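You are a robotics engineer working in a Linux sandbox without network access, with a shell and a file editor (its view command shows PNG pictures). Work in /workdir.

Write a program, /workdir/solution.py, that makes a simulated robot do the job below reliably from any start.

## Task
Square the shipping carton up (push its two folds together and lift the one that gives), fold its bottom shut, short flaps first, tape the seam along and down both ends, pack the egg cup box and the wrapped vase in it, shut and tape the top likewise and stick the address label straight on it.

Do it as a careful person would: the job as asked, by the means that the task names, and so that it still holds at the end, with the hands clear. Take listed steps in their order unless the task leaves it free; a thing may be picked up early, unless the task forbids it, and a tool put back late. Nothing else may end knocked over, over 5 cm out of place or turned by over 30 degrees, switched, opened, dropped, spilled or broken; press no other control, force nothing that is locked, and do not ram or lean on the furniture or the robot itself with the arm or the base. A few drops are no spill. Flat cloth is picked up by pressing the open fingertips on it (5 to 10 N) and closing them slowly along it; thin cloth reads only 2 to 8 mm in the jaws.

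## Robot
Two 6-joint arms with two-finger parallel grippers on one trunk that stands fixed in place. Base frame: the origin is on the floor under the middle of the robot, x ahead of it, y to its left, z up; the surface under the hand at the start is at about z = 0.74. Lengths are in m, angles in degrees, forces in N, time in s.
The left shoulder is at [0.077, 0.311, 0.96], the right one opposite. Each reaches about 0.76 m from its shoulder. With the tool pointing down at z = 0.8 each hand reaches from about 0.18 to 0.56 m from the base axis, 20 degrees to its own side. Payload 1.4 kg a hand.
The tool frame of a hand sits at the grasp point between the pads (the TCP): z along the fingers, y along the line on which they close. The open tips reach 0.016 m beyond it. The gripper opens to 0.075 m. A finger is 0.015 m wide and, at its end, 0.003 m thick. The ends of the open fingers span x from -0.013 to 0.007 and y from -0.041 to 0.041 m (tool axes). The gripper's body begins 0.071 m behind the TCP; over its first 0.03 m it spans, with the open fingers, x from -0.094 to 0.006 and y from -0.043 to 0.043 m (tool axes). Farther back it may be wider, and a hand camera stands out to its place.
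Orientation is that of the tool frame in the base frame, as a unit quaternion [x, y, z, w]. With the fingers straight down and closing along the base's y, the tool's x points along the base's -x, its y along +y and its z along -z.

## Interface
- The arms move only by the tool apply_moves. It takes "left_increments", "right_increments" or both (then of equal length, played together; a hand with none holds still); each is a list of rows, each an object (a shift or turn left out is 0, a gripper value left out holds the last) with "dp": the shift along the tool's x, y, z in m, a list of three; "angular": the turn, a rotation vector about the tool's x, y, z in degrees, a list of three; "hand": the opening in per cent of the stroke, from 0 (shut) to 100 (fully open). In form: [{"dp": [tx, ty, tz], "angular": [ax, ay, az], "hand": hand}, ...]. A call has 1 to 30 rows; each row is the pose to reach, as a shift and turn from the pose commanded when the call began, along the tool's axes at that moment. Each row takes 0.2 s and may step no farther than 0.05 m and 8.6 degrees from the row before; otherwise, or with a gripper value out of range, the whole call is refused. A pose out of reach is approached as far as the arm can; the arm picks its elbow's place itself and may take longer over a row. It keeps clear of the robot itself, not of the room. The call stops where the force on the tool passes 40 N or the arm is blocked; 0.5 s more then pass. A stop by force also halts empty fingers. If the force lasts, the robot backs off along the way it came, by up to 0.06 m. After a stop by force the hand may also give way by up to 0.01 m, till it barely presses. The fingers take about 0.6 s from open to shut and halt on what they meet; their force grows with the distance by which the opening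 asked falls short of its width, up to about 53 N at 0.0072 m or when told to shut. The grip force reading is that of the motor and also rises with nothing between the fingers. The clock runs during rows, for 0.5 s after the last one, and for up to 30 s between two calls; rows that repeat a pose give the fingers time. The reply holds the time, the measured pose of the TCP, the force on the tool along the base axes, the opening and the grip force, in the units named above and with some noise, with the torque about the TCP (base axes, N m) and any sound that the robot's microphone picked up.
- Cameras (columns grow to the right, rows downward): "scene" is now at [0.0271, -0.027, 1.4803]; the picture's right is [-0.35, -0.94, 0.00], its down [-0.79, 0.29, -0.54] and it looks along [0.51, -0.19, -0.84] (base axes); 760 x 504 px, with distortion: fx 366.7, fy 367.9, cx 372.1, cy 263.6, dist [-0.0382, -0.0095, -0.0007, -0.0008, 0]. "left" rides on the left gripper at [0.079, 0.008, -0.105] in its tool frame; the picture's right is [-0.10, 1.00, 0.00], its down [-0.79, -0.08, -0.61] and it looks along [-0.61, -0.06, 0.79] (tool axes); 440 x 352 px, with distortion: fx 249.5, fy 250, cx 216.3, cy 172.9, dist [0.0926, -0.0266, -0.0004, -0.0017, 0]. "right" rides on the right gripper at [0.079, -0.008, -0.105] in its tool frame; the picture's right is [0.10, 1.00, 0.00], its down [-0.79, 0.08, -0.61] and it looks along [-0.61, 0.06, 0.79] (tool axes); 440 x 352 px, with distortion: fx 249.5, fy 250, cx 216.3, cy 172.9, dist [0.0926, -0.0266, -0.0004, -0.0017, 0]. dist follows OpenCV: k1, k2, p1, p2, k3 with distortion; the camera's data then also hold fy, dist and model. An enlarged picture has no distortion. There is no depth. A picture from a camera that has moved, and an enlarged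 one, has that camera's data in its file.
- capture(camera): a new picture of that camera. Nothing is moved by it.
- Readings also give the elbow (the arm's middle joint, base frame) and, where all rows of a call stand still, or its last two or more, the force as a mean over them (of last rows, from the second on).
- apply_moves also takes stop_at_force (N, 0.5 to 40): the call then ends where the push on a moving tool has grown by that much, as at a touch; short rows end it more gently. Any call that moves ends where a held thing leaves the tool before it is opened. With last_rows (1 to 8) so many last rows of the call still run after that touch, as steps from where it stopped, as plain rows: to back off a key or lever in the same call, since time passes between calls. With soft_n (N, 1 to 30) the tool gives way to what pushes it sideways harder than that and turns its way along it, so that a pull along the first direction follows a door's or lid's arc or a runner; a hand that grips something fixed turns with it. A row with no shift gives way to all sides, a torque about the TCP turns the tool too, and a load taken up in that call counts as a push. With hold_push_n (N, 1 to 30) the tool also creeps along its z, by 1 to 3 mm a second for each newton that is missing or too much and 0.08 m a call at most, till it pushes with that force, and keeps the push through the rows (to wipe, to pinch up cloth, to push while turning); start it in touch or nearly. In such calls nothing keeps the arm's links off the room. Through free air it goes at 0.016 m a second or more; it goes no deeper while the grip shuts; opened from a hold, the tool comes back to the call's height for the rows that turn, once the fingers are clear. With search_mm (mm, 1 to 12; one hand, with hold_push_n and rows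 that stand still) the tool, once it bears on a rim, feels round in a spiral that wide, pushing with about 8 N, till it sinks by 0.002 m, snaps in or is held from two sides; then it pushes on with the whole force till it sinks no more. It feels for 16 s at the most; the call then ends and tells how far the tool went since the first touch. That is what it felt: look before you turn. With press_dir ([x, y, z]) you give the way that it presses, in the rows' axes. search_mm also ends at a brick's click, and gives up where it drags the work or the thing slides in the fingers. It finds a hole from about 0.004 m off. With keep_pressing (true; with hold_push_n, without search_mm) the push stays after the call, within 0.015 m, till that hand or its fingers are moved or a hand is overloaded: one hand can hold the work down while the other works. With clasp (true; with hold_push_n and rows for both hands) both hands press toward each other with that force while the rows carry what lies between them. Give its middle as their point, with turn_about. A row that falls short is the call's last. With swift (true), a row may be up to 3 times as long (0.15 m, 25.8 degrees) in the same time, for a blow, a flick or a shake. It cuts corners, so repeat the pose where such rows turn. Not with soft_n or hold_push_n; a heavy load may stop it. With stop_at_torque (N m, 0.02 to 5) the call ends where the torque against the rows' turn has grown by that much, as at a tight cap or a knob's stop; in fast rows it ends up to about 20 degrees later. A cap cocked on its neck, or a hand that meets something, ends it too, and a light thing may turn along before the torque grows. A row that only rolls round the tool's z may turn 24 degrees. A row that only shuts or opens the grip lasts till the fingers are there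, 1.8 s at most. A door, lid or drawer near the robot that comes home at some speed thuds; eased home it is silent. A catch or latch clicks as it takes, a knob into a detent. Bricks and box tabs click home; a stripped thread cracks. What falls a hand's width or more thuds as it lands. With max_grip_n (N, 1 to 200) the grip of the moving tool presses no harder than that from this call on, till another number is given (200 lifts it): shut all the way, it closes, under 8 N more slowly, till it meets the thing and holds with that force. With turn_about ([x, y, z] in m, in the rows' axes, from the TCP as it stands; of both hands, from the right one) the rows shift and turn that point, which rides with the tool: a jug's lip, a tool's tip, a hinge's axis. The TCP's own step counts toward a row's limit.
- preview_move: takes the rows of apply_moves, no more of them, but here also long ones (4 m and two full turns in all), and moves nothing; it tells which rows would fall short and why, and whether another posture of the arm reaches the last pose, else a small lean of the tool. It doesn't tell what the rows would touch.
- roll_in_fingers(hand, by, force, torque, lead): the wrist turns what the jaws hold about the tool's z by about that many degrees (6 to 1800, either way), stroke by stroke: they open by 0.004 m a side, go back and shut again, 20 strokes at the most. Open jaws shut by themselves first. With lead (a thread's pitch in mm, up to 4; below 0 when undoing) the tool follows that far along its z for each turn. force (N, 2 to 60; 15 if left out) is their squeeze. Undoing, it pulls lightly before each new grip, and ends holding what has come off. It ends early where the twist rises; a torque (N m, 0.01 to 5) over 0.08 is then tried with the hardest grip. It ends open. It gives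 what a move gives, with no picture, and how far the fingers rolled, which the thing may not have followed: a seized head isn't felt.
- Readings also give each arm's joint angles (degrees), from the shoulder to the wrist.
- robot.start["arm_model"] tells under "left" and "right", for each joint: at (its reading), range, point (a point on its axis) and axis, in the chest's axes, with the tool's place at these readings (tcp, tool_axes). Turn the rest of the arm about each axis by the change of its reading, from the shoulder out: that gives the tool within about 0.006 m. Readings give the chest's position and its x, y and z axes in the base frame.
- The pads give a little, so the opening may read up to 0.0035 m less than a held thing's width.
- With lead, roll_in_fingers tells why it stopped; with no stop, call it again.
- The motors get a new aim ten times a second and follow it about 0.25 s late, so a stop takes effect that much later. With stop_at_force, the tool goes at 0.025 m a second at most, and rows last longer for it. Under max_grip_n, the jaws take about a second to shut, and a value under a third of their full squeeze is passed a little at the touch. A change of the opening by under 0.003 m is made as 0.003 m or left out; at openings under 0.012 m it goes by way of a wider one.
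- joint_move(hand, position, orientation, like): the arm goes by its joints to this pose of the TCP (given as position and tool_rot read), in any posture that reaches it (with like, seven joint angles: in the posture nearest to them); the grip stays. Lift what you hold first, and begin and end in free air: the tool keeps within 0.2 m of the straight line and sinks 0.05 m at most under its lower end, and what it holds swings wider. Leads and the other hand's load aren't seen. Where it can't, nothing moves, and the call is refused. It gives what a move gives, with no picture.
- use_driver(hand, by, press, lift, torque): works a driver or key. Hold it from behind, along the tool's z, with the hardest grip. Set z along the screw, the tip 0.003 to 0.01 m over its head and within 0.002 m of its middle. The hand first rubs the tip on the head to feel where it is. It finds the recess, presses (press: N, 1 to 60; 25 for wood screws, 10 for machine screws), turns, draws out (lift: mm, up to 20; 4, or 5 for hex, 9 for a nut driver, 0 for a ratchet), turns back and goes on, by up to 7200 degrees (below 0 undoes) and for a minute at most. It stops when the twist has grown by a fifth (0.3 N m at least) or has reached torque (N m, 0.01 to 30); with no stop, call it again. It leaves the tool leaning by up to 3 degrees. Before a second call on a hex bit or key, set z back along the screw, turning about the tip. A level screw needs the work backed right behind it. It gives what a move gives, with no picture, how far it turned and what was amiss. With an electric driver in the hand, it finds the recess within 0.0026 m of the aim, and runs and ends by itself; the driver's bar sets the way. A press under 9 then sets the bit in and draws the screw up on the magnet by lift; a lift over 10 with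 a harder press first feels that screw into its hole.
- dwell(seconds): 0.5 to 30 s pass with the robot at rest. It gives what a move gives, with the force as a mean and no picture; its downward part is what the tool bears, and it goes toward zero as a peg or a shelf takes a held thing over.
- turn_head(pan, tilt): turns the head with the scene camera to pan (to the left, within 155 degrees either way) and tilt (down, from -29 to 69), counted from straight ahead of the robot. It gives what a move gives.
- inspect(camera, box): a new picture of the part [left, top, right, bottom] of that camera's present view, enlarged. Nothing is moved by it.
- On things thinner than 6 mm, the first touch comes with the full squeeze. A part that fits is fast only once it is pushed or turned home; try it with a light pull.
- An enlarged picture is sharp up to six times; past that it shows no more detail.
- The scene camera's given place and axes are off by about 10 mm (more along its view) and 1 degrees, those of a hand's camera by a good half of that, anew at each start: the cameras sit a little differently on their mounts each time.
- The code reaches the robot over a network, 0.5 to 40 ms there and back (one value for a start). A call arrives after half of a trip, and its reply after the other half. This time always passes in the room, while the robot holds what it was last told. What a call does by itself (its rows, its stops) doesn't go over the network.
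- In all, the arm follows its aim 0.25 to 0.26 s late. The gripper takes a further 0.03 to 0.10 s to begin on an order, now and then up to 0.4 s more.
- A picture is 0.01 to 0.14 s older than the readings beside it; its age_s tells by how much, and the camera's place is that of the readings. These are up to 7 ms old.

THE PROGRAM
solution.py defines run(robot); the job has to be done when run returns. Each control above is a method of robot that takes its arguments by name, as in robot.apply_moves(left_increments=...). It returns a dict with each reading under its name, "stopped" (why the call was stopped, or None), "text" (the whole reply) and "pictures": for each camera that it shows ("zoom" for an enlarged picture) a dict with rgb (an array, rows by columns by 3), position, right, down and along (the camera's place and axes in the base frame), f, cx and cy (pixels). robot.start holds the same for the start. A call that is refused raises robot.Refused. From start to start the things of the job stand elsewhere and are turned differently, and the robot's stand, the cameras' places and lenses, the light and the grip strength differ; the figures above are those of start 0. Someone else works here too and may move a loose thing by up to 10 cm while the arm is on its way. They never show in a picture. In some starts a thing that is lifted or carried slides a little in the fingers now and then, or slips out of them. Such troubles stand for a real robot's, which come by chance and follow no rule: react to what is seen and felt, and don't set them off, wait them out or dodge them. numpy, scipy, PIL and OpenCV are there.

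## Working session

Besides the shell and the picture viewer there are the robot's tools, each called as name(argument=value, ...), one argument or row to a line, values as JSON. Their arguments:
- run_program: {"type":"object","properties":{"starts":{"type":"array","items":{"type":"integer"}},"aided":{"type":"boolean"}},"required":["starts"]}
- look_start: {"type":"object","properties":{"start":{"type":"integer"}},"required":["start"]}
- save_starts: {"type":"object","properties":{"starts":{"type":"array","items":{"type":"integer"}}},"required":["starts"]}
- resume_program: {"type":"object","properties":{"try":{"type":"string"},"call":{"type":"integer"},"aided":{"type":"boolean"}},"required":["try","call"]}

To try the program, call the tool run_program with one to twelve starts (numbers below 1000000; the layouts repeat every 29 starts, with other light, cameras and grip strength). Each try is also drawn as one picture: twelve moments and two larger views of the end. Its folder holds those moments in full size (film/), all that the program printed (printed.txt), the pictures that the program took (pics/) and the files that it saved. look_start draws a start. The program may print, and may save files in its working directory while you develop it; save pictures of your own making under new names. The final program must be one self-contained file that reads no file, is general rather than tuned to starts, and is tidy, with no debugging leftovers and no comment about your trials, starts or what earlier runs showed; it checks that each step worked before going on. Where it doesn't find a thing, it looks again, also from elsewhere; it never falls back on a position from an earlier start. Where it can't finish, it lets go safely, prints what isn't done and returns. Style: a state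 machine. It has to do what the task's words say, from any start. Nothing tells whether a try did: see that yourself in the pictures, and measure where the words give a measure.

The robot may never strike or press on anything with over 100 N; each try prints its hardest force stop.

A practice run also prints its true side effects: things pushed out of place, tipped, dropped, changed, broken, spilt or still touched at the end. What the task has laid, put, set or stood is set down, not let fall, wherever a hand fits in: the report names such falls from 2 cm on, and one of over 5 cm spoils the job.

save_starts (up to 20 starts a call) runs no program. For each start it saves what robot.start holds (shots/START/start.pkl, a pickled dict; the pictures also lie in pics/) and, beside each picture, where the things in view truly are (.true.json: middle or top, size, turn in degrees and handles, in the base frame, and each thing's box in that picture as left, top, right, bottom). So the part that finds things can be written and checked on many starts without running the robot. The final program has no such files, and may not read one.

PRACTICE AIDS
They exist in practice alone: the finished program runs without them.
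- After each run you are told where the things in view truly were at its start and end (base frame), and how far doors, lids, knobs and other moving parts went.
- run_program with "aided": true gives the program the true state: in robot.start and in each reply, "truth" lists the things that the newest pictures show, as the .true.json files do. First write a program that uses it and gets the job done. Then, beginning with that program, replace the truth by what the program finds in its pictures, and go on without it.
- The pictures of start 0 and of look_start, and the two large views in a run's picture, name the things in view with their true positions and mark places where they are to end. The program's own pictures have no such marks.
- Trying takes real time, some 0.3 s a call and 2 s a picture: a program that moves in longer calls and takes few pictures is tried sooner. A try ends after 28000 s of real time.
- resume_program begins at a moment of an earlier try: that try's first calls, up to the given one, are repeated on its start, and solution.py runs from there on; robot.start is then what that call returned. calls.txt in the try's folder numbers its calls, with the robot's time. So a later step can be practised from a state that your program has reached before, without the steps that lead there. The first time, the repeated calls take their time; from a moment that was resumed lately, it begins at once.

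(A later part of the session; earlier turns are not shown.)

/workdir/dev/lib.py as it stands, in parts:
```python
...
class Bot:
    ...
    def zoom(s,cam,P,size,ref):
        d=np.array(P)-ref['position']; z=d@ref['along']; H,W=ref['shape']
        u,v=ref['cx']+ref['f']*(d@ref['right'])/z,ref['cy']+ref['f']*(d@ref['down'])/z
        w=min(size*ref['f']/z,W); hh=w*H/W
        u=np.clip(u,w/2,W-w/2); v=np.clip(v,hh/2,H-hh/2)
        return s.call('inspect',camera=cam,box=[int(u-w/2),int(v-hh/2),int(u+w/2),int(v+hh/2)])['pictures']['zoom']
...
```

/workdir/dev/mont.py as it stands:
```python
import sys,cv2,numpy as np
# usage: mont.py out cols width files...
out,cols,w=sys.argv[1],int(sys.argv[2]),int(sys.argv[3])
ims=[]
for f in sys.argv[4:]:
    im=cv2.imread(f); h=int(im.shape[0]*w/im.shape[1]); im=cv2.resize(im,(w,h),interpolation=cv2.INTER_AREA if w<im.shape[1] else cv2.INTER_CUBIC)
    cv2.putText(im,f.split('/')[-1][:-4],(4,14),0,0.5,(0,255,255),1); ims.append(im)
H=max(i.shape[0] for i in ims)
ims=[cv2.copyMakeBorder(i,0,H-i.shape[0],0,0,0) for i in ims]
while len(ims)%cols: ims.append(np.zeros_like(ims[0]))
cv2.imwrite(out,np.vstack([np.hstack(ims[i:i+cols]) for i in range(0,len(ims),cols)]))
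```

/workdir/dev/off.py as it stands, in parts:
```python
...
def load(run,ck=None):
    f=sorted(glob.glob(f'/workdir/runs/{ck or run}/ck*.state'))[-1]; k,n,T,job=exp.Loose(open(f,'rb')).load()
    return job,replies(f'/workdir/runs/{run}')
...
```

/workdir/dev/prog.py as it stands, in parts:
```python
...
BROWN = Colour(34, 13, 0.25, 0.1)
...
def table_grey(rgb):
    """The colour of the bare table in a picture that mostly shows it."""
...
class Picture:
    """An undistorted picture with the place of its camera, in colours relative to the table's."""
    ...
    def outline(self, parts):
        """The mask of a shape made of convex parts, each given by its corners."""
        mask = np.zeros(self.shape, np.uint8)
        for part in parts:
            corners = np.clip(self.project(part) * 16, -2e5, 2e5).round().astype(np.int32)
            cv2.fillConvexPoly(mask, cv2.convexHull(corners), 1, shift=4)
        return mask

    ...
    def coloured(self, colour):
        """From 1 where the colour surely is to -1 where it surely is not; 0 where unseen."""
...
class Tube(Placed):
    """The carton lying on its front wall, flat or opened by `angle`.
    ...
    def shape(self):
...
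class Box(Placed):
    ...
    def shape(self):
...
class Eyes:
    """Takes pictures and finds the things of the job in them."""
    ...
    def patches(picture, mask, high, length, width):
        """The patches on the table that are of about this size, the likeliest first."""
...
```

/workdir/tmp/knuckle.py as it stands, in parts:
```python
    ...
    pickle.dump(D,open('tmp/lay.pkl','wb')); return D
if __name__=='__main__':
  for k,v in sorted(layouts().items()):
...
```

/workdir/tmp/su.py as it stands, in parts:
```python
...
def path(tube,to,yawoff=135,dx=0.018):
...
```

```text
truly, at the start (base frame, m): shipping carton middle [0.338, 0.063, 0.742], turned -70.0 degrees; egg cup box middle [0.569, 0.191, 0.763], turned -115.0 degrees; shipping carton inside top [0.294, 0.047, 0.813], turned -70.0 degrees; wrapped vase middle [0.511, 0.329, 0.762], turned -64.0 degrees; address label middle [0.347, -0.261, 0.815], turned -71.0 degrees; shipping carton back bottom flap middle [0.303, -0.099, 0.751], turned to 0.0 degrees (shut 90.0, open 0.0); shipping carton front bottom flap middle [0.255, 0.032, 0.742], turned to 0.0 degrees (shut 90.0, open 0.0); shipping carton left bottom flap middle [0.248, 0.062, 0.748], turned to 0.0 degrees (shut 90.0, open 0.0); shipping carton back wall middle [0.386, -0.068, 0.751], turned to 178.0 degrees (shut 90.0, open 0.0); shipping carton left wall middle [0.328, 0.091, 0.748], turned to 2.0 degrees (shut 90.0, open 0.0); shipping carton back top flap middle [0.47, -0.038, 0.751], turned to 0.0 degrees (shut 90.0, open 0.0); shipping carton left top flap middle [0.408, 0.121, 0.748], turned to 0.0 degrees (shut 90.0, open 0.0); shipping carton front top flap middle [0.422, 0.094, 0.742], turned to 0.0 degrees (shut 90.0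, open 0.0); label feeder middle [0.372, -0.253, 0.777], turned -71.0 degrees
truly, at the end (base frame, m): shipping carton middle [0.455, -0.027, 0.795], turned 164.0 degrees; egg cup box middle [0.488, 0.066, 0.77], turned 164.0 degrees; shipping carton inside top [0.475, 0.042, 0.748], turned 164.0 degrees; wrapped vase middle [0.46, 0.002, 0.769], turned -19.0 degrees; address label middle [0.347, -0.261, 0.815], turned -71.0 degrees; label feeder middle [0.372, -0.253, 0.777], turned -71.0 degrees; shipping carton back top flap middle [0.486, 0.084, 0.87], turned to 52.9 degrees (shut 90.0, open 0.0); shipping carton right top flap middle [0.411, 0.061, 0.846], turned to 87.5 degrees (shut 90.0, open 0.0); shipping carton right wall middle [0.377, 0.071, 0.795], turned to 89.2 degrees (shut 90.0, open 0.0); shipping carton back wall middle [0.494, 0.112, 0.795], turned to 90.8 degrees (shut 90.0, open 0.0); shipping carton front top flap middle [0.455, -0.026, 0.884], turned to 1.3 degrees (shut 90.0, open 0.0); red tape gun middle [0.587, -0.2, 0.769], turned 90.0 degrees; shipping carton back bottom flap middle [0.484, 0.077, 0.742], turned to 90.0 degrees (shut 90.0, open 0.0); shipping carton left top flap middle [0.538, 0.023, 0.846], turned to 86.5 degrees (shut 90.0, open 0.0)
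truly, parts that move: shipping carton back bottom flap turns from 90 (shut) to 0 (open) degrees: 0 at the start, -14.1 to 90.4 on the way, 90 at the end; shipping carton front bottom flap turns from 90 (shut) to 0 (open) degrees: 0 at the start, -0.6 to 90.4 on the way, 90 at the end; shipping carton left bottom flap turns from 90 (shut) to 0 (open) degrees: 0 at the start, 0 to 149.3 on the way, 89.7 at the end; shipping carton back wall turns from 90 (shut) to 0 (open) degrees: 178 at the start, 45 to 178 on the way, 90.8 at the end; shipping carton left wall turns from 90 (shut) to 0 (open) degrees: 2 at the start, 2 to 135.1 on the way, 89.2 at the end; shipping carton back top flap turns from 90 (shut) to 0 (open) degrees: 0 at the start, -1.3 to 90.4 on the way, 52.9 at the end; shipping carton left top flap turns from 90 (shut) to 0 (open) degrees: 0 at the start, -1.2 to 134.9 on the way, 86.5 at the end; shipping carton front top flap turns from 90 (shut) to 0 (open) degrees: 0 at the start, -1.4 to 6.9 on the way, 1.3 at the end
Trouble while trying to set the tape gun on the carton: the move was stopped: stopped in row 7 (right hand): the held thing left the tool; the commanded pose is now the measured one.
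Trouble while trying to take the tape gun: the move was stopped: stopped in row 7 (right hand): the held thing left the tool; the commanded pose is now the measured one.
Trouble while trying to fold the long flaps: the left hand cannot reach [ 0.41 -0.14  0.91].
Trouble while trying to check the taped seam: the right arm is in the robot's own way.
Trouble while trying to fold the long flaps: the left fingers missed the flap.
Trouble while trying to fold the long flaps: the left fingers missed the flap.
Trouble while trying to fold the long flaps: the left fingers missed the flap.
Trouble while trying to fold the long flaps: the left fingers missed the flap.
Trouble while trying to fold the long flaps: the left fingers missed the flap.
Trouble while trying to fold the long flaps: the left fingers missed the flap.
Could not fold the long flaps.
Not done: shutting and taping its top, sticking the label on straight, putting the tape gun back.

start 3016: the program ran to its end; ended at 976 s after 646 calls; force stops 0; side effects: none; picture: runs/143_start3016/film.png
truly, at the start (base frame, m): shipping carton middle [0.418, -0.008, 0.742], turned -100.0 degrees; egg cup box middle [0.435, 0.176, 0.763], turned -57.0 degrees; shipping carton inside top [0.372, 0.001, 0.813], turned -100.0 degrees; wrapped vase middle [0.605, 0.137, 0.762], turned 7.0 degrees; address label middle [0.317, -0.351, 0.815], turned -76.0 degrees; shipping carton left bottom flap middle [0.34, 0.037, 0.748], turned to 0.0 degrees (shut 90.0, open 0.0); shipping carton back bottom flap middle [0.305, -0.129, 0.751], turned to 0.0 degrees (shut 90.0, open 0.0); shipping carton front bottom flap middle [0.331, 0.008, 0.742], turned to 0.0 degrees (shut 90.0, open 0.0); shipping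 carton back wall middle [0.393, -0.146, 0.751], turned to 178.0 degrees (shut 90.0, open 0.0); shipping carton left wall middle [0.424, 0.022, 0.748], turned to 2.0 degrees (shut 90.0, open 0.0); shipping carton back top flap middle [0.48, -0.162, 0.751], turned to 0.0 degrees (shut 90.0, open 0.0); label feeder middle [0.342, -0.344, 0.777], turned -76.0 degrees; shipping carton left top flap middle [0.507, 0.006, 0.748], turned to 0.0 degrees (shut 90.0, open 0.0); shipping carton front top flap middle [0.506, -0.024, 0.742], turned to 0.0 degrees (shut 90.0, open 0.0); red tape gun middle [0.593, -0.413, 0.769], turned 114.0 degrees
truly, at the end (base frame, m): shipping carton middle [0.486, -0.045, 0.795], turned -158.0 degrees; egg cup box middle [0.455, 0.05, 0.77], turned 23.0 degrees; shipping carton inside top [0.459, 0.022, 0.748], turned -158.0 degrees; wrapped vase middle [0.473, -0.018, 0.769], turned 20.0 degrees; address label middle [0.465, 0.007, 0.85], turned -68.0 degrees; label feeder middle [0.342, -0.344, 0.777], turned -76.0 degrees; red tape gun middle [0.591, -0.407, 0.769], turned 113.0 degrees; shipping carton back wall middle [0.431, 0.088, 0.795], turned to 90.4 degrees (shut 90.0, open 0.0); shipping carton back top flap middle [0.445, 0.055, 0.848], turned to 90.2 degrees (shut 90.0, open 0.0); shipping carton right top flap middle [0.397, -0.003, 0.844], turned to 89.9 degrees (shut 90.0, open 0.0); shipping carton left top flap middle [0.52, 0.046, 0.844], turned to 89.9 degrees (shut 90.0, open 0.0); shipping carton right wall middle [0.364, -0.016, 0.795], turned to 89.6 degrees (shut 90.0, open 0.0); shipping carton front top flap middle [0.472, -0.012, 0.848], turned to 90.2 degrees (shut 90.0, open 0.0); shipping carton back bottom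 flap middle [0.445, 0.055, 0.742], turned to 90.0 degrees (shut 90.0, open 0.0); shipping carton left wall middle [0.553, 0.06, 0.795], turned to 89.6 degrees (shut 90.0, open 0.0); shipping carton left bottom flap middle [0.52, 0.046, 0.745], turned to 89.7 degrees (shut 90.0, open 0.0)
truly, parts that move: shipping carton left bottom flap turns from 90 (shut) to 0 (open) degrees: 0 at the start, 0 to 150.2 on the way, 89.7 at the end; shipping carton back bottom flap turns from 90 (shut) to 0 (open) degrees: 0 at the start, -15.3 to 90.4 on the way, 90 at the end; shipping carton front bottom flap turns from 90 (shut) to 0 (open) degrees: 0 at the start, -0.3 to 90.4 on the way, 90 at the end; shipping carton back wall turns from 90 (shut) to 0 (open) degrees: 178 at the start, 45 to 178 on the way, 90.4 at the end; shipping carton left wall turns from 90 (shut) to 0 (open) degrees: 2 at the start, 2 to 135.1 on the way, 89.6 at the end; shipping carton back top flap turns from 90 (shut) to 0 (open) degrees: 0 at the start, -0.8 to 90.4 on the way, 90.2 at the end; shipping carton left top flap turns from 90 (shut) to 0 (open) degrees: 0 at the start, -1 to 134.8 on the way, 89.9 at the end; shipping carton front top flap turns from 90 (shut) to 0 (open) degrees: 0 at the start, -0.5 to 90.3 on the way, 90.2 at the end
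Trouble while trying to move the wares out of the way: the fingers landed on the wrapped vase.
The job is done.

start 3017: the program ran to its end; ended at 952 s after 627 calls; force stops 0; side effects: none; picture: runs/143_start3017/film.png
truly, at the start (base frame, m): shipping carton middle [0.512, 0.062, 0.742], turned -89.0 degrees; egg cup box middle [0.329, 0.2, 0.763], turned 35.0 degrees; shipping carton inside top [0.465, 0.061, 0.813], turned -89.0 degrees; wrapped vase middle [0.553, 0.219, 0.762], turned -168.0 degrees; address label middle [0.431, -0.307, 0.815], turned -94.0 degrees; shipping carton left bottom flap middle [0.427, 0.09, 0.748], turned to 0.0 degrees (shut 90.0, open 0.0); shipping carton front bottom flap middle [0.423, 0.06, 0.742], turned to 0.0 degrees (shut 90.0, open 0.0); shipping carton left wall middle [0.512, 0.092, 0.748], turned to 2.0 degrees (shut 90.0, open 0.0); shipping carton back bottom flap middle [0.426, -0.08, 0.751], turned to 0.0 degrees (shut 90.0, open 0.0); shipping carton left top flap middle [0.597, 0.093, 0.748], turned to 0.0 degrees (shut 90.0, open 0.0); shipping carton back wall middle [0.514, -0.078, 0.751], turned to 178.0 degrees (shut 90.0, open 0.0); shipping carton front top flap middle [0.601, 0.063, 0.742], turned to 0.0 degrees (shut 90.0, open 0.0); label feeder middle [0.457, -0.309, 0.777], turned -94.0 degrees; shipping carton back top flap middle [0.603, -0.077, 0.751], turned to 0.0 degrees (shut 90.0, open 0.0); leaflet middle [0.769, 0.068, 0.873], turned -82.0 degrees
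truly, at the end (base frame, m): shipping carton middle [0.476, -0.048, 0.795], turned -163.0 degrees; egg cup box middle [0.449, 0.048, 0.77], turned 17.0 degrees; shipping carton inside top [0.456, 0.021, 0.748], turned -163.0 degrees; wrapped vase middle [0.464, -0.02, 0.769], turned -168.0 degrees; address label middle [0.461, 0.005, 0.851], turned -74.0 degrees; label feeder middle [0.457, -0.309, 0.777], turned -94.0 degrees; shipping carton back wall middle [0.434, 0.089, 0.795], turned to 90.3 degrees (shut 90.0, open 0.0); shipping carton back top flap middle [0.445, 0.055, 0.848], turned to 90.1 degrees (shut 90.0, open 0.0); shipping carton right top flap middle [0.392, 0.002, 0.844], turned to 89.9 degrees (shut 90.0, open 0.0); shipping carton left top flap middle [0.519, 0.039, 0.844], turned to 89.9 degrees (shut 90.0, open 0.0); shipping carton front top flap middle [0.466, -0.014, 0.848], turned to 90.3 degrees (shut 90.0, open 0.0); shipping carton right wall middle [0.358, -0.008, 0.795], turned to 89.7 degrees (shut 90.0, open 0.0); shipping carton back bottom flap middle [0.445, 0.055, 0.742], turned to 90.0 degrees (shut 90.0, open 0.0); shipping carton left wall middle [0.553, 0.05, 0.795], turned to 89.7 degrees (shut 90.0, open 0.0); shipping carton left bottom flap middle [0.519, 0.039, 0.745], turned to 89.7 degrees (shut 90.0, open 0.0); red tape gun middle [0.709, -0.343, 0.769], turned 89.0 degrees
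truly, parts that move: shipping carton left bottom flap turns from 90 (shut) to 0 (open) degrees: 0 at the start, 0 to 148.6 on the way, 89.7 at the end; shipping carton front bottom flap turns from 90 (shut) to 0 (open) degrees: 0 at the start, -1.6 to 90.4 on the way, 90 at the end; shipping carton left wall turns from 90 (shut) to 0 (open) degrees: 2 at the start, 2 to 135 on the way, 89.7 at the end; shipping carton back bottom flap turns from 90 (shut) to 0 (open) degrees: 0 at the start, -15.2 to 90.3 on the way, 90 at the end; shipping carton left top flap turns from 90 (shut) to 0 (open) degrees: 0 at the start, -0.4 to 134.9 on the way, 89.9 at the end; shipping carton back wall turns from 90 (shut) to 0 (open) degrees: 178 at the start, 45 to 178 on the way, 90.3 at the end; shipping carton front top flap turns from 90 (shut) to 0 (open) degrees: 0 at the start, -0.3 to 90.3 on the way, 90.3 at the end; shipping carton back top flap turns from 90 (shut) to 0 (open) degrees: 0 at the start, -0.9 to 90.3 on the way, 90.1 at the end
The job is done.

start 3018: the program ran to its end; ended at 1018 s after 662 calls; force stops 0; side effects: none; picture: runs/143_start3018/film.png
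truly, at the start (base frame, m): shipping carton middle [0.52, 0.07, 0.742], turned -92.0 degrees; egg cup box middle [0.456, 0.312, 0.763], turned -47.0 degrees; shipping carton inside top [0.473, 0.071, 0.813], turned -92.0 degrees; wrapped vase middle [0.638, 0.286, 0.762], turned -44.0 degrees; address label middle [0.46, -0.285, 0.815], turned -66.0 degrees; shipping carton back bottom flap middle [0.426, -0.067, 0.751], turned to 0.0 degrees (shut 90.0, open 0.0); shipping carton left bottom flap middle [0.436, 0.103, 0.748], turned to 0.0 degrees (shut 90.0, open 0.0); shipping carton back wall middle [0.515, -0.07, 0.751], turned to 178.0 degrees (shut 90.0, open 0.0); shipping carton front bottom flap middle [0.431, 0.073, 0.742], turned to 0.0 degrees (shut 90.0, open 0.0); label feeder middle [0.484, -0.274, 0.777], turned -66.0 degrees; shipping carton left wall middle [0.521, 0.1, 0.748], turned to 2.0 degrees (shut 90.0, open 0.0); shipping carton back top flap middle [0.604, -0.073, 0.751], turned to 0.0 degrees (shut 90.0, open 0.0); shipping carton left top flap middle [0.606, 0.097, 0.748], turned to 0.0 degrees (shut 90.0, open 0.0); shipping carton front top flap middle [0.609, 0.067, 0.742], turned to 0.0 degrees (shut 90.0, open 0.0)
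truly, at the end (base frame, m): shipping carton middle [0.481, -0.047, 0.795], turned -160.0 degrees; egg cup box middle [0.452, 0.048, 0.77], turned 21.0 degrees; shipping carton inside top [0.457, 0.021, 0.748], turned -160.0 degrees; wrapped vase middle [0.472, -0.019, 0.769], turned 18.0 degrees; address label middle [0.464, 0.005, 0.85], turned -70.0 degrees; label feeder middle [0.484, -0.274, 0.777], turned -66.0 degrees; shipping carton back wall middle [0.433, 0.088, 0.795], turned to 90.3 degrees (shut 90.0, open 0.0); shipping carton back top flap middle [0.445, 0.055, 0.848], turned to 90.1 degrees (shut 90.0, open 0.0); shipping carton right top flap middle [0.395, -0.002, 0.844], turned to 89.9 degrees (shut 90.0, open 0.0); shipping carton left top flap middle [0.519, 0.043, 0.844], turned to 89.9 degrees (shut 90.0, open 0.0); shipping carton front top flap middle [0.469, -0.013, 0.848], turned to 90.2 degrees (shut 90.0, open 0.0); shipping carton right wall middle [0.361, -0.014, 0.795], turned to 89.7 degrees (shut 90.0, open 0.0); shipping carton back bottom flap middle [0.445, 0.055, 0.742], turned to 90.0 degrees (shut 90.0, open 0.0); shipping carton left wall middle [0.553, 0.055, 0.795], turned to 89.7 degrees (shut 90.0, open 0.0); shipping carton left bottom flap middle [0.519, 0.043, 0.745], turned to 89.7 degrees (shut 90.0, open 0.0)
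truly, parts that move: shipping carton back bottom flap turns from 90 (shut) to 0 (open) degrees: 0 at the start, -15.8 to 90.4 on the way, 90 at the end; shipping carton left bottom flap turns from 90 (shut) to 0 (open) degrees: 0 at the start, 0 to 150.5 on the way, 89.7 at the end; shipping carton back wall turns from 90 (shut) to 0 (open) degrees: 178 at the start, 45 to 178 on the way, 90.3 at the end; shipping carton front bottom flap turns from 90 (shut) to 0 (open) degrees: 0 at the start, -1.7 to 90.4 on the way, 90 at the end; shipping carton left wall turns from 90 (shut) to 0 (open) degrees: 2 at the start, 2 to 135 on the way, 89.7 at the end; shipping carton back top flap turns from 90 (shut) to 0 (open) degrees: 0 at the start, -0.9 to 90.3 on the way, 90.1 at the end; shipping carton left top flap turns from 90 (shut) to 0 (open) degrees: 0 at the start, -1.7 to 134.9 on the way, 89.9 at the end; shipping carton front top flap turns from 90 (shut) to 0 (open) degrees: 0 at the start, -1.2 to 90.3 on the way, 90.2 at the end
The job is done.

start 3019: the program ran to its end; ended at 994 s after 659 calls; force stops 0; side effects: none; picture: runs/143_start3019/film.png
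truly, at the start (base frame, m): shipping carton middle [0.376, 0.11, 0.742], turned -62.0 degrees; egg cup box middle [0.61, 0.068, 0.763], turned -47.0 degrees; shipping carton inside top [0.334, 0.088, 0.813], turned -62.0 degrees; wrapped vase middle [0.526, 0.314, 0.762], turned -8.0 degrees; address label middle [0.452, -0.252, 0.815], turned -94.0 degrees; shipping carton back bottom flap middle [0.363, -0.055, 0.751], turned to 0.0 degrees (shut 90.0, open 0.0); shipping carton back wall middle [0.441, -0.013, 0.751], turned to 178.0 degrees (shut 90.0, open 0.0); shipping carton front bottom flap middle [0.297, 0.069, 0.742], turned to 0.0 degrees (shut 90.0, open 0.0); shipping carton left bottom flap middle [0.287, 0.098, 0.748], turned to 0.0 degrees (shut 90.0, open 0.0); shipping carton left wall middle [0.362, 0.137, 0.748], turned to 2.0 degrees (shut 90.0, open 0.0); shipping carton left top flap middle [0.437, 0.177, 0.748], turned to 0.0 degrees (shut 90.0, open 0.0); label feeder middle [0.478, -0.253, 0.777], turned -94.0 degrees; shipping carton back top flap middle [0.52, 0.028, 0.751], turned to 0.0 degrees (shut 90.0, open 0.0); shipping carton front top flap middle [0.455, 0.152, 0.742], turned to 0.0 degrees (shut 90.0, open 0.0)
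truly, at the end (base frame, m): shipping carton middle [0.477, -0.048, 0.795], turned -162.0 degrees; egg cup box middle [0.451, 0.049, 0.77], turned 18.0 degrees; shipping carton inside top [0.454, 0.021, 0.748], turned -162.0 degrees; wrapped vase middle [0.462, -0.02, 0.769], turned 17.0 degrees; address label middle [0.459, 0.004, 0.85], turned -72.0 degrees; label feeder middle [0.478, -0.253, 0.777], turned -94.0 degrees; shipping carton back wall middle [0.431, 0.089, 0.795], turned to 90.3 degrees (shut 90.0, open 0.0); shipping carton back top flap middle [0.442, 0.055, 0.848], turned to 90.1 degrees (shut 90.0, open 0.0); shipping carton right top flap middle [0.391, 0.0, 0.844], turned to 89.9 degrees (shut 90.0, open 0.0); shipping carton left top flap middle [0.517, 0.041, 0.844], turned to 89.9 degrees (shut 90.0, open 0.0); red tape gun middle [0.665, -0.381, 0.769], turned 102.0 degrees; shipping carton front top flap middle [0.465, -0.014, 0.848], turned to 90.3 degrees (shut 90.0, open 0.0); shipping carton right wall middle [0.357, -0.011, 0.795], turned to 89.7 degrees (shut 90.0, open 0.0); shipping carton back bottom flap middle [0.442, 0.055, 0.742], turned to 90.0 degrees (shut 90.0, open 0.0); shipping carton left wall middle [0.551, 0.052, 0.795], turned to 89.7 degrees (shut 90.0, open 0.0); shipping carton left bottom flap middle [0.517, 0.041, 0.745], turned to 89.7 degrees (shut 90.0, open 0.0)
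truly, parts that move: shipping carton back bottom flap turns from 90 (shut) to 0 (open) degrees: 0 at the start, -16.4 to 90.4 on the way, 90 at the end; shipping carton back wall turns from 90 (shut) to 0 (open) degrees: 178 at the start, 45 to 178 on the way, 90.3 at the end; shipping carton front bottom flap turns from 90 (shut) to 0 (open) degrees: 0 at the start, -1.1 to 90.4 on the way, 90 at the end; shipping carton left bottom flap turns from 90 (shut) to 0 (open) degrees: 0 at the start, 0 to 149.6 on the way, 89.7 at the end; shipping carton left wall turns from 90 (shut) to 0 (open) degrees: 2 at the start, 2 to 135.1 on the way, 89.7 at the end; shipping carton left top flap turns from 90 (shut) to 0 (open) degrees: 0 at the start, -0.5 to 134.9 on the way, 89.9 at the end; shipping carton back top flap turns from 90 (shut) to 0 (open) degrees: 0 at the start, -0.7 to 90.4 on the way, 90.1 at the end; shipping carton front top flap turns from 90 (shut) to 0 (open) degrees: 0 at the start, -0.4 to 90.3 on the way, 90.3 at the end
Trouble while trying to move the wares out of the way: the move was stopped: stopped in row 8 (left hand): the held thing left the tool; the commanded pose is now the measured one.
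Trouble while trying to move the wares out of the way: the wrapped vase is not in the hand.
The job is done.

start 3020: the program ran to its end; ended at 248 s after 327 calls; force stops 0; side effects: none; picture: runs/143_start3020/film.png
truly, at the start (base frame, m): egg cup box middle [0.269, 0.146, 0.763], turned 38.0 degrees; shipping carton inside top [0.445, 0.068, 0.813], turned -115.0 degrees; wrapped vase middle [0.483, 0.301, 0.762], turned -72.0 degrees; address label middle [0.348, -0.254, 0.815], turned -122.0 degrees; shipping carton right bottom flap middle [0.339, -0.07, 0.744], turned to -0.0 degrees (shut 90.0, open 0.0); shipping carton back bottom flap middle [0.348, -0.041, 0.751], turned to 0.0 degrees (shut 90.0, open 0.0); shipping carton back wall middle [0.429, -0.079, 0.751], turned to 178.0 degrees (shut 90.0, open 0.0); label feeder middle [0.37, -0.268, 0.777], turned -122.0 degrees; shipping carton left bottom flap middle [0.423, 0.111, 0.748], turned to 0.0 degrees (shut 90.0, open 0.0); shipping carton front bottom flap middle [0.407, 0.086, 0.742], turned to 0.0 degrees (shut 90.0, open 0.0); shipping carton back top flap middle [0.51, -0.116, 0.751], turned to 0.0 degrees (shut 90.0, open 0.0); shipping carton left wall middle [0.5, 0.076, 0.748], turned to 2.0 degrees (shut 90.0, open 0.0); shipping carton front top flap middle [0.568, 0.011, 0.742], turned to 0.0 degrees (shut 90.0, open 0.0); shipping carton left top flap middle [0.577, 0.04, 0.748], turned to 0.0 degrees (shut 90.0, open 0.0); red tape gun middle [0.694, -0.299, 0.769], turned 97.0 degrees
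truly, at the end (base frame, m): egg cup box middle [0.269, 0.146, 0.763], turned 38.0 degrees; shipping carton inside top [0.445, 0.068, 0.813], turned -115.0 degrees; wrapped vase middle [0.483, 0.301, 0.762], turned -72.0 degrees; address label middle [0.348, -0.254, 0.815], turned -122.0 degrees; label feeder middle [0.37, -0.268, 0.777], turned -122.0 degrees; shipping carton left bottom flap middle [0.423, 0.111, 0.748], turned to 0.0 degrees (shut 90.0, open 0.0); shipping carton front bottom flap middle [0.407, 0.086, 0.742], turned to 0.0 degrees (shut 90.0, open 0.0); shipping carton right bottom flap middle [0.339, -0.07, 0.744], turned to -0.0 degrees (shut 90.0, open 0.0); shipping carton back wall middle [0.429, -0.079, 0.751], turned to 178.0 degrees (shut 90.0, open 0.0); shipping carton back top flap middle [0.51, -0.116, 0.751], turned to 0.0 degrees (shut 90.0, open 0.0); shipping carton back bottom flap middle [0.348, -0.041, 0.751], turned to 0.0 degrees (shut 90.0, open 0.0); shipping carton left wall middle [0.5, 0.076, 0.748], turned to 2.0 degrees (shut 90.0, open 0.0); red tape gun middle [0.694, -0.299, 0.769], turned 97.0 degrees
truly, parts that move: shipping carton right bottom flap turns from 90 (shut) to 0 (open) degrees: -0 at the start, -0 to -0 on the way, -0 at the end; shipping carton back bottom flap turns from 90 (shut) to 0 (open) degrees: 0 at the start, 0 to 0 on the way, 0 at the end; shipping carton back wall turns from 90 (shut) to 0 (open) degrees: 178 at the start, 178 to 178 on the way, 178 at the end; shipping carton left bottom flap turns from 90 (shut) to 0 (open) degrees: 0 at the start, 0 to 0 on the way, 0 at the end; shipping carton front bottom flap turns from 90 (shut) to 0 (open) degrees: 0 at the start, 0 to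 0 on the way, 0 at the end; shipping carton back top flap turns from 90 (shut) to 0 (open) degrees: 0 at the start, 0 to 0 on the way, 0 at the end; shipping carton left wall turns from 90 (shut) to 0 (open) degrees: 2 at the start, 2 to 2 on the way, 2 at the end; shipping carton front top flap turns from 90 (shut) to 0 (open) degrees: 0 at the start, 0 to 0 on the way, 0 at the end
Trouble while trying to find the things: the flat carton is not to be seen.
Trouble while trying to find the things: the flat carton is not to be seen.
Trouble while trying to find the things: the flat carton is not to be seen.
Trouble while trying to find the things: the flat carton is not to be seen.
Trouble while trying to find the things: the flat carton is not to be seen.
Trouble while trying to find the things: the flat carton is not to be seen.
Trouble while trying to find the things: the flat carton is not to be seen.
Trouble while trying to find the things: the flat carton is not to be seen.
Trouble while trying to find the things: the flat carton is not to be seen.
Trouble while trying to find the things: the flat carton is not to be seen.
Trouble while trying to find the things: the flat carton is not to be seen.
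Trouble while trying to find the things: the flat carton is not to be seen.
Trouble while trying to find the things: the flat carton is not to be seen.
Trouble while trying to find the things: the flat carton is not to be seen.
Trouble while trying to find the things: the flat carton is not to be seen.
Trouble while trying to find the things: the flat carton is not to be seen.
Could not find the things.
Not done: squaring the carton up, shutting and taping its bottom, packing the wares, shutting and taping its top, sticking the label on straight, putting the tape gun back.

start 3021: the program ran to its end; ended at 932 s after 618 calls; force stops 0; side effects: none; picture: runs/143_start3021/film.png
truly, at the start (base frame, m): shipping carton middle [0.413, 0.052, 0.742], turned -106.0 degrees; egg cup box middle [0.387, 0.229, 0.763], turned 174.0 degrees; shipping carton inside top [0.368, 0.065, 0.813], turned -106.0 degrees; wrapped vase middle [0.554, 0.289, 0.762], turned 92.0 degrees; address label middle [0.399, -0.295, 0.815], turned -69.0 degrees; shipping carton back bottom flap middle [0.289, -0.057, 0.751], turned to 0.0 degrees (shut 90.0, open 0.0); shipping carton back wall middle [0.374, -0.082, 0.751], turned to 178.0 degrees (shut 90.0, open 0.0); shipping carton left bottom flap middle [0.34, 0.105, 0.748], turned to 0.0 degrees (shut 90.0, open 0.0); shipping carton front bottom flap middle [0.328, 0.077, 0.742], turned to 0.0 degrees (shut 90.0, open 0.0); shipping carton back top flap middle [0.459, -0.107, 0.751], turned to 0.0 degrees (shut 90.0, open 0.0); shipping carton left wall middle [0.422, 0.081, 0.748], turned to 2.0 degrees (shut 90.0, open 0.0); shipping carton front top flap middle [0.499, 0.027, 0.742], turned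 to 0.0 degrees (shut 90.0, open 0.0); label feeder middle [0.423, -0.286, 0.777], turned -69.0 degrees; shipping carton left top flap middle [0.503, 0.057, 0.748], turned to 0.0 degrees (shut 90.0, open 0.0)
truly, at the end (base frame, m): shipping carton middle [0.48, -0.048, 0.795], turned -159.0 degrees; egg cup box middle [0.451, 0.047, 0.77], turned -158.0 degrees; shipping carton inside top [0.454, 0.019, 0.748], turned -159.0 degrees; wrapped vase middle [0.471, -0.02, 0.769], turned -162.0 degrees; address label middle [0.462, 0.004, 0.85], turned -69.0 degrees; label feeder middle [0.423, -0.286, 0.777], turned -69.0 degrees; shipping carton back wall middle [0.428, 0.086, 0.795], turned to 90.3 degrees (shut 90.0, open 0.0); shipping carton back top flap middle [0.441, 0.052, 0.848], turned to 90.1 degrees (shut 90.0, open 0.0); red tape gun middle [0.635, -0.404, 0.769], turned 70.0 degrees; shipping carton right top flap middle [0.392, -0.005, 0.844], turned to 89.9 degrees (shut 90.0, open 0.0); shipping carton left top flap middle [0.516, 0.043, 0.844], turned to 89.9 degrees (shut 90.0, open 0.0); shipping carton right wall middle [0.359, -0.018, 0.795], turned to 89.7 degrees (shut 90.0, open 0.0); shipping carton front top flap middle [0.468, -0.015, 0.848], turned to 90.2 degrees (shut 90.0, open 0.0); shipping carton back bottom flap middle [0.441, 0.052, 0.742], turned to 90.0 degrees (shut 90.0, open 0.0); shipping carton left wall middle [0.549, 0.056, 0.795], turned to 89.7 degrees (shut 90.0, open 0.0); shipping carton left bottom flap middle [0.516, 0.043, 0.745], turned to 89.7 degrees (shut 90.0, open 0.0)
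truly, parts that move: shipping carton back bottom flap turns from 90 (shut) to 0 (open) degrees: 0 at the start, -15 to 90.4 on the way, 90 at the end; shipping carton back wall turns from 90 (shut) to 0 (open) degrees: 178 at the start, 45 to 178 on the way, 90.3 at the end; shipping carton left bottom flap turns from 90 (shut) to 0 (open) degrees: 0 at the start, 0 to 150.3 on the way, 89.7 at the end; shipping carton front bottom flap turns from 90 (shut) to 0 (open) degrees: 0 at the start, -1.5 to 90.4 on the way, 90 at the end; shipping carton back top flap turns from 90 (shut) to 0 (open) degrees: 0 at the start, -1.1 to 90.4 on the way, 90.1 at the end; shipping carton left wall turns from 90 (shut) to 0 (open) degrees: 2 at the start, 2 to 135.1 on the way, 89.7 at the end; shipping carton front top flap turns from 90 (shut) to 0 (open) degrees: 0 at the start, -0.5 to 90.3 on the way, 90.2 at the end; shipping carton left top flap turns from 90 (shut) to 0 (open) degrees: 0 at the start, -0.4 to 134.9 on the way, 89.9 at the end
The job is done.

start 3022: the program ran to its end; ended at 1129 s after 738 calls; force stops 0; side effects: none; picture: runs/143_start3022/film.png
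truly, at the start (base frame, m): egg cup box middle [0.386, 0.19, 0.763], turned 121.0 degrees; shipping carton inside top [0.483, 0.034, 0.813], turned -95.0 degrees; wrapped vase middle [0.583, 0.255, 0.762], turned 35.0 degrees; address label middle [0.345, -0.354, 0.815], turned -78.0 degrees; shipping carton back bottom flap middle [0.429, -0.102, 0.751], turned to 0.0 degrees (shut 90.0, open 0.0); shipping carton left bottom flap middle [0.448, 0.067, 0.748], turned to 0.0 degrees (shut 90.0, open 0.0); shipping carton front bottom flap middle [0.442, 0.037, 0.742], turned to 0.0 degrees (shut 90.0, open 0.0); shipping carton back wall middle [0.518, -0.11, 0.751], turned to 178.0 degrees (shut 90.0, open 0.0); shipping carton left wall middle [0.533, 0.059, 0.748], turned to 2.0 degrees (shut 90.0, open 0.0); label feeder middle [0.371, -0.349, 0.777], turned -78.0 degrees; shipping carton back top flap middle [0.606, -0.118, 0.751], turned to 0.0 degrees (shut 90.0, open 0.0); shipping carton left top flap middle [0.618, 0.052, 0.748], turned to 0.0 degrees (shut 90.0, open 0.0); shipping carton front top flap middle [0.619, 0.021, 0.742], turned to 0.0 degrees (shut 90.0, open 0.0)
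truly, at the end (base frame, m): shipping carton middle [0.48, -0.045, 0.795], turned -161.0 degrees; egg cup box middle [0.446, 0.049, 0.77], turned -160.0 degrees; shipping carton inside top [0.456, 0.022, 0.748], turned -161.0 degrees; wrapped vase middle [0.499, -0.008, 0.769], turned 19.0 degrees; address label middle [0.462, 0.004, 0.85], turned -71.0 degrees; label feeder middle [0.371, -0.349, 0.777], turned -78.0 degrees; shipping carton back wall middle [0.431, 0.09, 0.795], turned to 91.0 degrees (shut 90.0, open 0.0); shipping carton back top flap middle [0.443, 0.056, 0.848], turned to 90.1 degrees (shut 90.0, open 0.0); red tape gun middle [0.628, -0.438, 0.769], turned 85.0 degrees; shipping carton right top flap middle [0.393, 0.001, 0.844], turned to 90.1 degrees (shut 90.0, open 0.0); shipping carton left top flap middle [0.518, 0.043, 0.844], turned to 89.9 degrees (shut 90.0, open 0.0); shipping carton front top flap middle [0.468, -0.012, 0.848], turned to 90.2 degrees (shut 90.0, open 0.0); shipping carton right wall middle [0.359, -0.011, 0.795], turned to 89.0 degrees (shut 90.0, open 0.0); shipping carton back bottom flap middle [0.443, 0.056, 0.742], turned to 90.0 degrees (shut 90.0, open 0.0); shipping carton left wall middle [0.552, 0.056, 0.795], turned to 89.0 degrees (shut 90.0, open 0.0); shipping carton left bottom flap middle [0.518, 0.043, 0.745], turned to 89.7 degrees (shut 90.0, open 0.0)
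truly, parts that move: shipping carton back bottom flap turns from 90 (shut) to 0 (open) degrees: 0 at the start, -16.6 to 90.4 on the way, 90 at the end; shipping carton left bottom flap turns from 90 (shut) to 0 (open) degrees: 0 at the start, 0 to 150.4 on the way, 89.7 at the end; shipping carton front bottom flap turns from 90 (shut) to 0 (open) degrees: 0 at the start, -1.1 to 90.4 on the way, 90 at the end; shipping carton back wall turns from 90 (shut) to 0 (open) degrees: 178 at the start, 45 to 178 on the way, 91 at the end; shipping carton left wall turns from 90 (shut) to 0 (open) degrees: 2 at the start, 2 to 135.1 on the way, 89 at the end; shipping carton back top flap turns from 90 (shut) to 0 (open) degrees: 0 at the start, -1 to 90.4 on the way, 90.1 at the end; shipping carton left top flap turns from 90 (shut) to 0 (open) degrees: 0 at the start, -1.5 to 137 on the way, 89.9 at the end; shipping carton front top flap turns from 90 (shut) to 0 (open) degrees: 0 at the start, -2.2 to 90.4 on the way, 90.2 at the end
Trouble while trying to lay the tape gun down: the move was stopped: stopped in row 29 (right hand): the held thing left the tool; the commanded pose is now the measured one.
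The job is done.

start 3023: the program ran to its end; ended at 643 s after 458 calls; force stops 0; side effects: none; picture: runs/143_start3023/film.png
truly, at the start (base frame, m): egg cup box middle [0.363, 0.283, 0.763], turned 3.0 degrees; shipping carton inside top [0.457, 0.098, 0.813], turned -82.0 degrees; wrapped vase middle [0.539, 0.334, 0.762], turned -61.0 degrees; address label middle [0.383, -0.276, 0.815], turned -101.0 degrees; shipping carton back bottom flap middle [0.435, -0.047, 0.751], turned to 0.0 degrees (shut 90.0, open 0.0); shipping carton right bottom flap middle [0.443, -0.076, 0.744], turned to -0.0 degrees (shut 90.0, open 0.0); shipping carton left bottom flap middle [0.415, 0.122, 0.748], turned to 0.0 degrees (shut 90.0, open 0.0); shipping carton front bottom flap middle [0.415, 0.092, 0.742], turned to 0.0 degrees (shut 90.0, open 0.0); label feeder middle [0.408, -0.281, 0.777], turned -101.0 degrees; shipping carton back wall middle [0.523, -0.034, 0.751], turned to 178.0 degrees (shut 90.0, open 0.0); shipping carton left wall middle [0.499, 0.134, 0.748], turned to 2.0 degrees (shut 90.0, open 0.0); shipping carton left top flap middle [0.583, 0.146, 0.748], turned to 0.0 degrees (shut 90.0, open 0.0); shipping carton back top flap middle [0.611, -0.022, 0.751], turned to 0.0 degrees (shut 90.0, open 0.0); shipping carton front top flap middle [0.591, 0.117, 0.742], turned to 0.0 degrees (shut 90.0, open 0.0)
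truly, at the end (base frame, m): shipping carton middle [0.4, -0.066, 0.864], turned -23.0 degrees; egg cup box middle [0.31, 0.58, 0.763], turned 40.0 degrees; shipping carton inside top [0.427, 0.001, 0.911], turned -23.0 degrees; wrapped vase middle [0.423, 0.492, 0.762], turned 41.0 degrees; address label middle [0.383, -0.276, 0.815], turned -101.0 degrees; label feeder middle [0.408, -0.281, 0.777], turned -101.0 degrees; shipping carton front bottom flap middle [0.411, -0.039, 0.939], turned to 53.1 degrees (shut 90.0, open 0.0); shipping carton left wall middle [0.336, 0.039, 0.864], turned to 87.4 degrees (shut 90.0, open 0.0); shipping carton left bottom flap middle [0.369, 0.024, 0.913], turned to 90.1 degrees (shut 90.0, open 0.0); shipping carton back bottom flap middle [0.45, 0.038, 0.939], turned to 53.1 degrees (shut 90.0, open 0.0); shipping carton back wall middle [0.461, 0.065, 0.864], turned to 92.6 degrees (shut 90.0, open 0.0); shipping carton front top flap middle [0.4, -0.065, 0.775], turned to 1.2 degrees (shut 90.0, open 0.0); shipping carton right bottom flap middle [0.492, -0.024, 0.913], turned to 90.2 degrees (shut 90.0, open 0.0); shipping carton left top flap middle [0.336, 0.039, 0.779], turned to -0.0 degrees (shut 90.0, open 0.0); shipping carton back top flap middle [0.46, 0.064, 0.775], turned to 1.0 degrees (shut 90.0, open 0.0); shipping carton right wall middle [0.524, -0.039, 0.864], turned to 87.4 degrees (shut 90.0, open 0.0)
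truly, parts that move: shipping carton back bottom flap turns from 90 (shut) to 0 (open) degrees: 0 at the start, -15.6 to 90.3 on the way, 53.1 at the end; shipping carton right bottom flap turns from 90 (shut) to 0 (open) degrees: -0 at the start, -0 to 149.2 on the way, 90.2 at the end; shipping carton left bottom flap turns from 90 (shut) to 0 (open) degrees: 0 at the start, 0 to 148.9 on the way, 90.1 at the end; shipping carton front bottom flap turns from 90 (shut) to 0 (open) degrees: 0 at the start, -1.7 to 90.3 on the way, 53.1 at the end; shipping carton back wall turns from 90 (shut) to 0 (open) degrees: 178 at the start, 45 to 178 on the way, 92.6 at the end; shipping carton left wall turns from 90 (shut) to 0 (open) degrees: 2 at the start, 2 to 135.1 on the way, 87.4 at the end; shipping carton left top flap turns from 90 (shut) to 0 (open) degrees: 0 at the start, 0 to 0 on the way, -0 at the end; shipping carton back top flap turns from 90 (shut) to 0 (open) degrees: 0 at the start, 0 to 1.6 on the way, 1 at the end
Trouble while trying to move the wares out of the way: the fingers landed on the egg cup box.
Trouble while trying to set the tape gun on the carton: the move was stopped: stopped in row 9 (right hand): the held thing left the tool; the commanded pose is now the measured one.
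Trouble while trying to get the tape gun within reach: the tape gun is not to be seen.
Trouble while trying to get the tape gun within reach: the right hand cannot reach [ 0.88 -0.47  0.79].
Trouble while trying to get the tape gun within reach: the right hand cannot reach [ 0.88 -0.46  0.79].
Trouble while trying to get the tape gun within reach: the right hand cannot reach [ 0.88 -0.47  0.79].
Trouble while trying to get the tape gun within reach: the right hand cannot reach [ 0.88 -0.46  0.79].
Trouble while trying to get the tape gun within reach: the right hand cannot reach [ 0.88 -0.46  0.79].
Trouble while trying to get the tape gun within reach: the right hand cannot reach [ 0.88 -0.46  0.79].
Trouble while trying to get the tape gun within reach: the right hand cannot reach [ 0.88 -0.47  0.79].
Trouble while trying to get the tape gun within reach: the right hand cannot reach [ 0.88 -0.46  0.79].
Trouble while trying to get the tape gun within reach: the right hand cannot reach [ 0.88 -0.47  0.79].
Could not get the tape gun within reach.
Not done: shutting and taping its bottom, packing the wares, shutting and taping its top, sticking the label on straight, putting the tape gun back.
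```

```bash
cd /workdir; cp dev/prog.py solution.py; for d in runs/143_start30*; do echo $d $(stat -c '%y' $d/pics/$(ls $d/pics | head -1) | cut -c12-19) $(stat -c '%y' $d/trace.txt | cut -c12-19) $(stat -c '%w' $d/trace.txt | cut -c12-19); done; nproc; head -30 runs/143_start3020/trace.txt | cut -c1-120; ls runs/143_start3020/pics | grep png | head -14 | tr '\n' ' '; cd runs/143_start3020/pics; python3 /workdir/dev/mont.py /workdir/tmp/c.png 3 1500 $(ls | grep zoom.png | head -6)
```

```text
runs/143_start3012 00:00:00 12:26:24 11:52:18
runs/143_start3013 00:00:00 12:28:42 11:52:55
runs/143_start3014 00:00:00 12:25:36 11:52:12
runs/143_start3015 00:00:00 13:08:34 11:53:01
runs/143_start3016 00:00:00 12:24:38 11:52:13
runs/143_start3017 00:00:00 12:24:52 11:53:03
runs/143_start3018 00:00:00 12:26:30 11:52:15
runs/143_start3019 00:00:00 12:27:37 11:51:36
runs/143_start3020 00:00:00 12:00:28 11:51:34
runs/143_start3021 00:00:00 12:25:29 11:51:32
runs/143_start3022 00:00:00 12:31:32 11:51:36
runs/143_start3023 00:00:00 12:12:06 11:52:51
2
== SURVEY 0
1 survey:2399 | l [0.207,0.559,1.0] d[-3,-1,0] r0 F[0,1,1] w75.0 | r [0.209,-0.559,1.002] d[-1,1,2] r1 F[0,-1,2] w75.0
16 recover:2371 | l [0.207,0.56,1.0] d[-1,0,0] r0 F[0,0,0] w75.0 | r [0.208,-0.561,1.002] d[0,0,0] r0 F[-1,0,0] w75.0
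17 recover:2376 | l [0.207,0.56,1.0] d[-1,0,0] r0 F[0,0,0] w75.0
18 recover:2376 | r [0.208,-0.561,1.002] d[0,0,0] r0 F[1,0,0] w75.0
19 recover:2376 | l [0.197,0.545,1.038] d[0,3,0] r1 F[0,0,-1] w75.0
20 recover:2376 | r [0.199,-0.544,1.043] d[1,-1,2] r1 F[-1,0,-1] w75.0
21 recover:2376 | l [0.329,0.36,1.0] d[-1,0,0] r1 F[0,0,1] w75.0 | r [0.329,-0.36,1.001] d[-1,0,1] r0 F[0,0,1] w75.0
!! the flat carton is not to be seen
== SURVEY 21
22 survey:2399 | l [0.207,0.559,0.995] d[-3,-1,-5] r1 F[0,-1,0] w75.0 | r [0.207,-0.56,0.996] d[-3,0,-4] r1 F[0,1,-2] w7
36 recover:2371 | l [0.207,0.56,0.996] d[0,0,1] r0 F[1,-1,0] w75.0 | r [0.208,-0.562,0.998] d[-1,0,0] r0 F[0,1,0] w75.0
37 recover:2376 | l [0.207,0.56,0.996] d[0,0,1] r0 F[0,0,-1] w75.0
38 recover:2376 | r [0.208,-0.562,0.998] d[-1,0,0] r0 F[0,0,-1] w75.0
39 recover:2376 | l [0.198,0.545,1.035] d[1,2,1] r1 F[0,0,-2] w75.0
40 recover:2376 | r [0.199,-0.546,1.038] d[0,-1,1] r1 F[0,0,-2] w75.0
41 recover:2376 | l [0.33,0.359,1.006] d[0,-1,6] r1 F[0,1,1] w75.0 | r [0.329,-0.36,1.005] d[-1,0,5] r1 F[0,-1,1] w75.0
!! the flat carton is not to be seen
== SURVEY 41
42 survey:2399 | l [0.21,0.558,0.994] d[0,-2,-5] r1 F[-1,-2,0] w75.0 | r [0.209,-0.558,0.997] d[-1,2,-3] r1 F[-1,1,-1] w
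56 recover:2371 | l [0.209,0.559,0.995] d[0,0,0] r0 F[0,0,0] w75.0 | r [0.209,-0.56,0.998] d[0,0,0] r0 F[0,0,0] w75.0
57 recover:2376 | l [0.209,0.559,0.995] d[0,0,0] r0 F[0,0,0] w75.0
58 recover:2376 | r [0.209,-0.56,0.998] d[0,0,0] r0 F[0,-1,0] w75.0
59 recover:2376 | l [0.201,0.543,1.035] d[1,1,1] r1 F[0,0,0] w75.0
60 recover:2376 | r [0.2,-0.544,1.038] d[1,-1,1] r1 F[0,0,-1] w75.0
61 recover:2376 | l [0.328,0.36,1.003] d[-2,0,3] r1 F[-1,1,0] w75.0 | r [0.328,-0.36,1.004] d[-2,0,4] r1 F[0,0,0] w75.0
!! the flat carton is not to be seen
== SURVEY 61
62 survey:2399 | l [0.209,0.557,0.995] d[-1,-3,-5] r1 F[-1,-1,-1] w75.0 | r [0.209,-0.558,0.996] d[-1,2,-4] r1 F[1,1,-1]
76 recover:2371 | l [0.21,0.558,0.996] d[0,-1,0] r0 F[0,-1,0] w75.0 | r [0.209,-0.559,0.996] d[0,0,0] r0 F[1,-1,1] w75.0
000_left.png 000_right.png 000_scene.png 003_zoom.png 004_zoom.png 005_zoom.png 008_zoom.png 009_zoom.png 010_zoom.png 012_zoom.png 013_zoom.png 014_zoom.png 016_zoom.png 026_zoom.png 
```

View /workdir/tmp/c.png

```text
read_image /workdir/tmp/c.png failed: ret.returncode=1, ret.stderr=b'convert: the picture is 4500x1992 pixels; each side may be at most 4096\n'
```

```bash
cd /workdir/runs/143_start3020/pics; python3 /workdir/dev/mont.py /workdir/tmp/c.png 3 500 $(ls | grep zoom.png | head -6); cat 003_zoom.json | head -c 700; cd /workdir; cat > tmp/p.py <<'E'
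import sys,json,glob; sys.path.insert(0,'/workdir/dev')
from prog import *
def shot(f):
    j=json.load(open(f[:-4]+'.json')); j={k:(np.array(v) if isinstance(v,list) else v) for k,v in j.items()}; j['rgb']=np.ascontiguousarray(cv2.imread(f)[:,:,::-1]); return j
if __name__=='__main__':
    fs=sorted(glob.glob('runs/143_start3020/pics/*zoom.png'))[:3]
    s=shot(fs[0]); g=table_grey(s['rgb']); print(g, s.keys())
    for f in fs:
        p=Picture(shot(f),g); sc=p.coloured(BROWN)
        t=Tube(0.487+0.1*0.42,0.048+0.1*0.906,-115); m=p.outline(t.shape())>0
        print(f,m.sum(),[np.percentile(x[m],(5,50,95)).round(2) for x in(p.hue,p.saturation,p.value,sc)] if m.any() else '')
        print([ (b.centre.round(2),round(b.yaw),round(b.length,2),round(b.width,2)) for b in Eyes.patches(p,sc>0,0.007,0.345,0.25)])
        cv2.imwrite('tmp/s%d.png'%fs.index(f),((sc+1)*127).astype(np.uint8))
E
python3 tmp/p.py; python3 dev/mont.py tmp/d.png 3 500 tmp/s0.png tmp/s1.png tmp/s2.png
```

```text
{"position": [0.0321, 0.0, 1.4804], "right": [0.0008, -1.0, 0.0], "down": [-0.8395, -0.0007, -0.5434], "along": [0.5434, 0.0005, -0.8395], "f": 363.3, "cx": 368.7, "cy": 264.1, "age_s": 0.036}[128. 142. 140.] dict_keys(['position', 'right', 'down', 'along', 'f', 'cx', 'cy', 'age_s', 'rgb'])
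runs/143_start3020/pics/003_zoom.png 14069 [array([ 31.31,  32.1 , 208.6 ]), array([0.02, 0.46, 0.48]), array([0.81, 1.06, 1.12]), array([-1.,  1.,  1.])]
[(array([ 0.48, -0.  ,  0.75]), 66, 0.36, 0.27), (array([ 0.75, -0.24,  0.75]), 97, 0.21, 0.17)]
runs/143_start3020/pics/004_zoom.png 84246 [array([ 31.56,  32.39, 208.95]), array([0.02, 0.47, 0.49]), array([0.76, 1.02, 1.08]), array([-1.,  1.,  1.])]
[(array([ 0.48, -0.  ,  0.75]), 66, 0.36, 0.27), (array([ 0.75, -0.24,  0.75]), 95, 0.21, 0.17)]
runs/143_start3020/pics/005_zoom.png 29464 [array([31.28, 32.05, 32.89]), array([0.44, 0.46, 0.48]), array([0.96, 1.05, 1.11]), array([1., 1., 1.])]
[(array([ 0.58, -0.06,  0.75]), 90, 0.33, 0.18), (array([ 0.75, -0.24,  0.75]), 96, 0.21, 0.17)]
```

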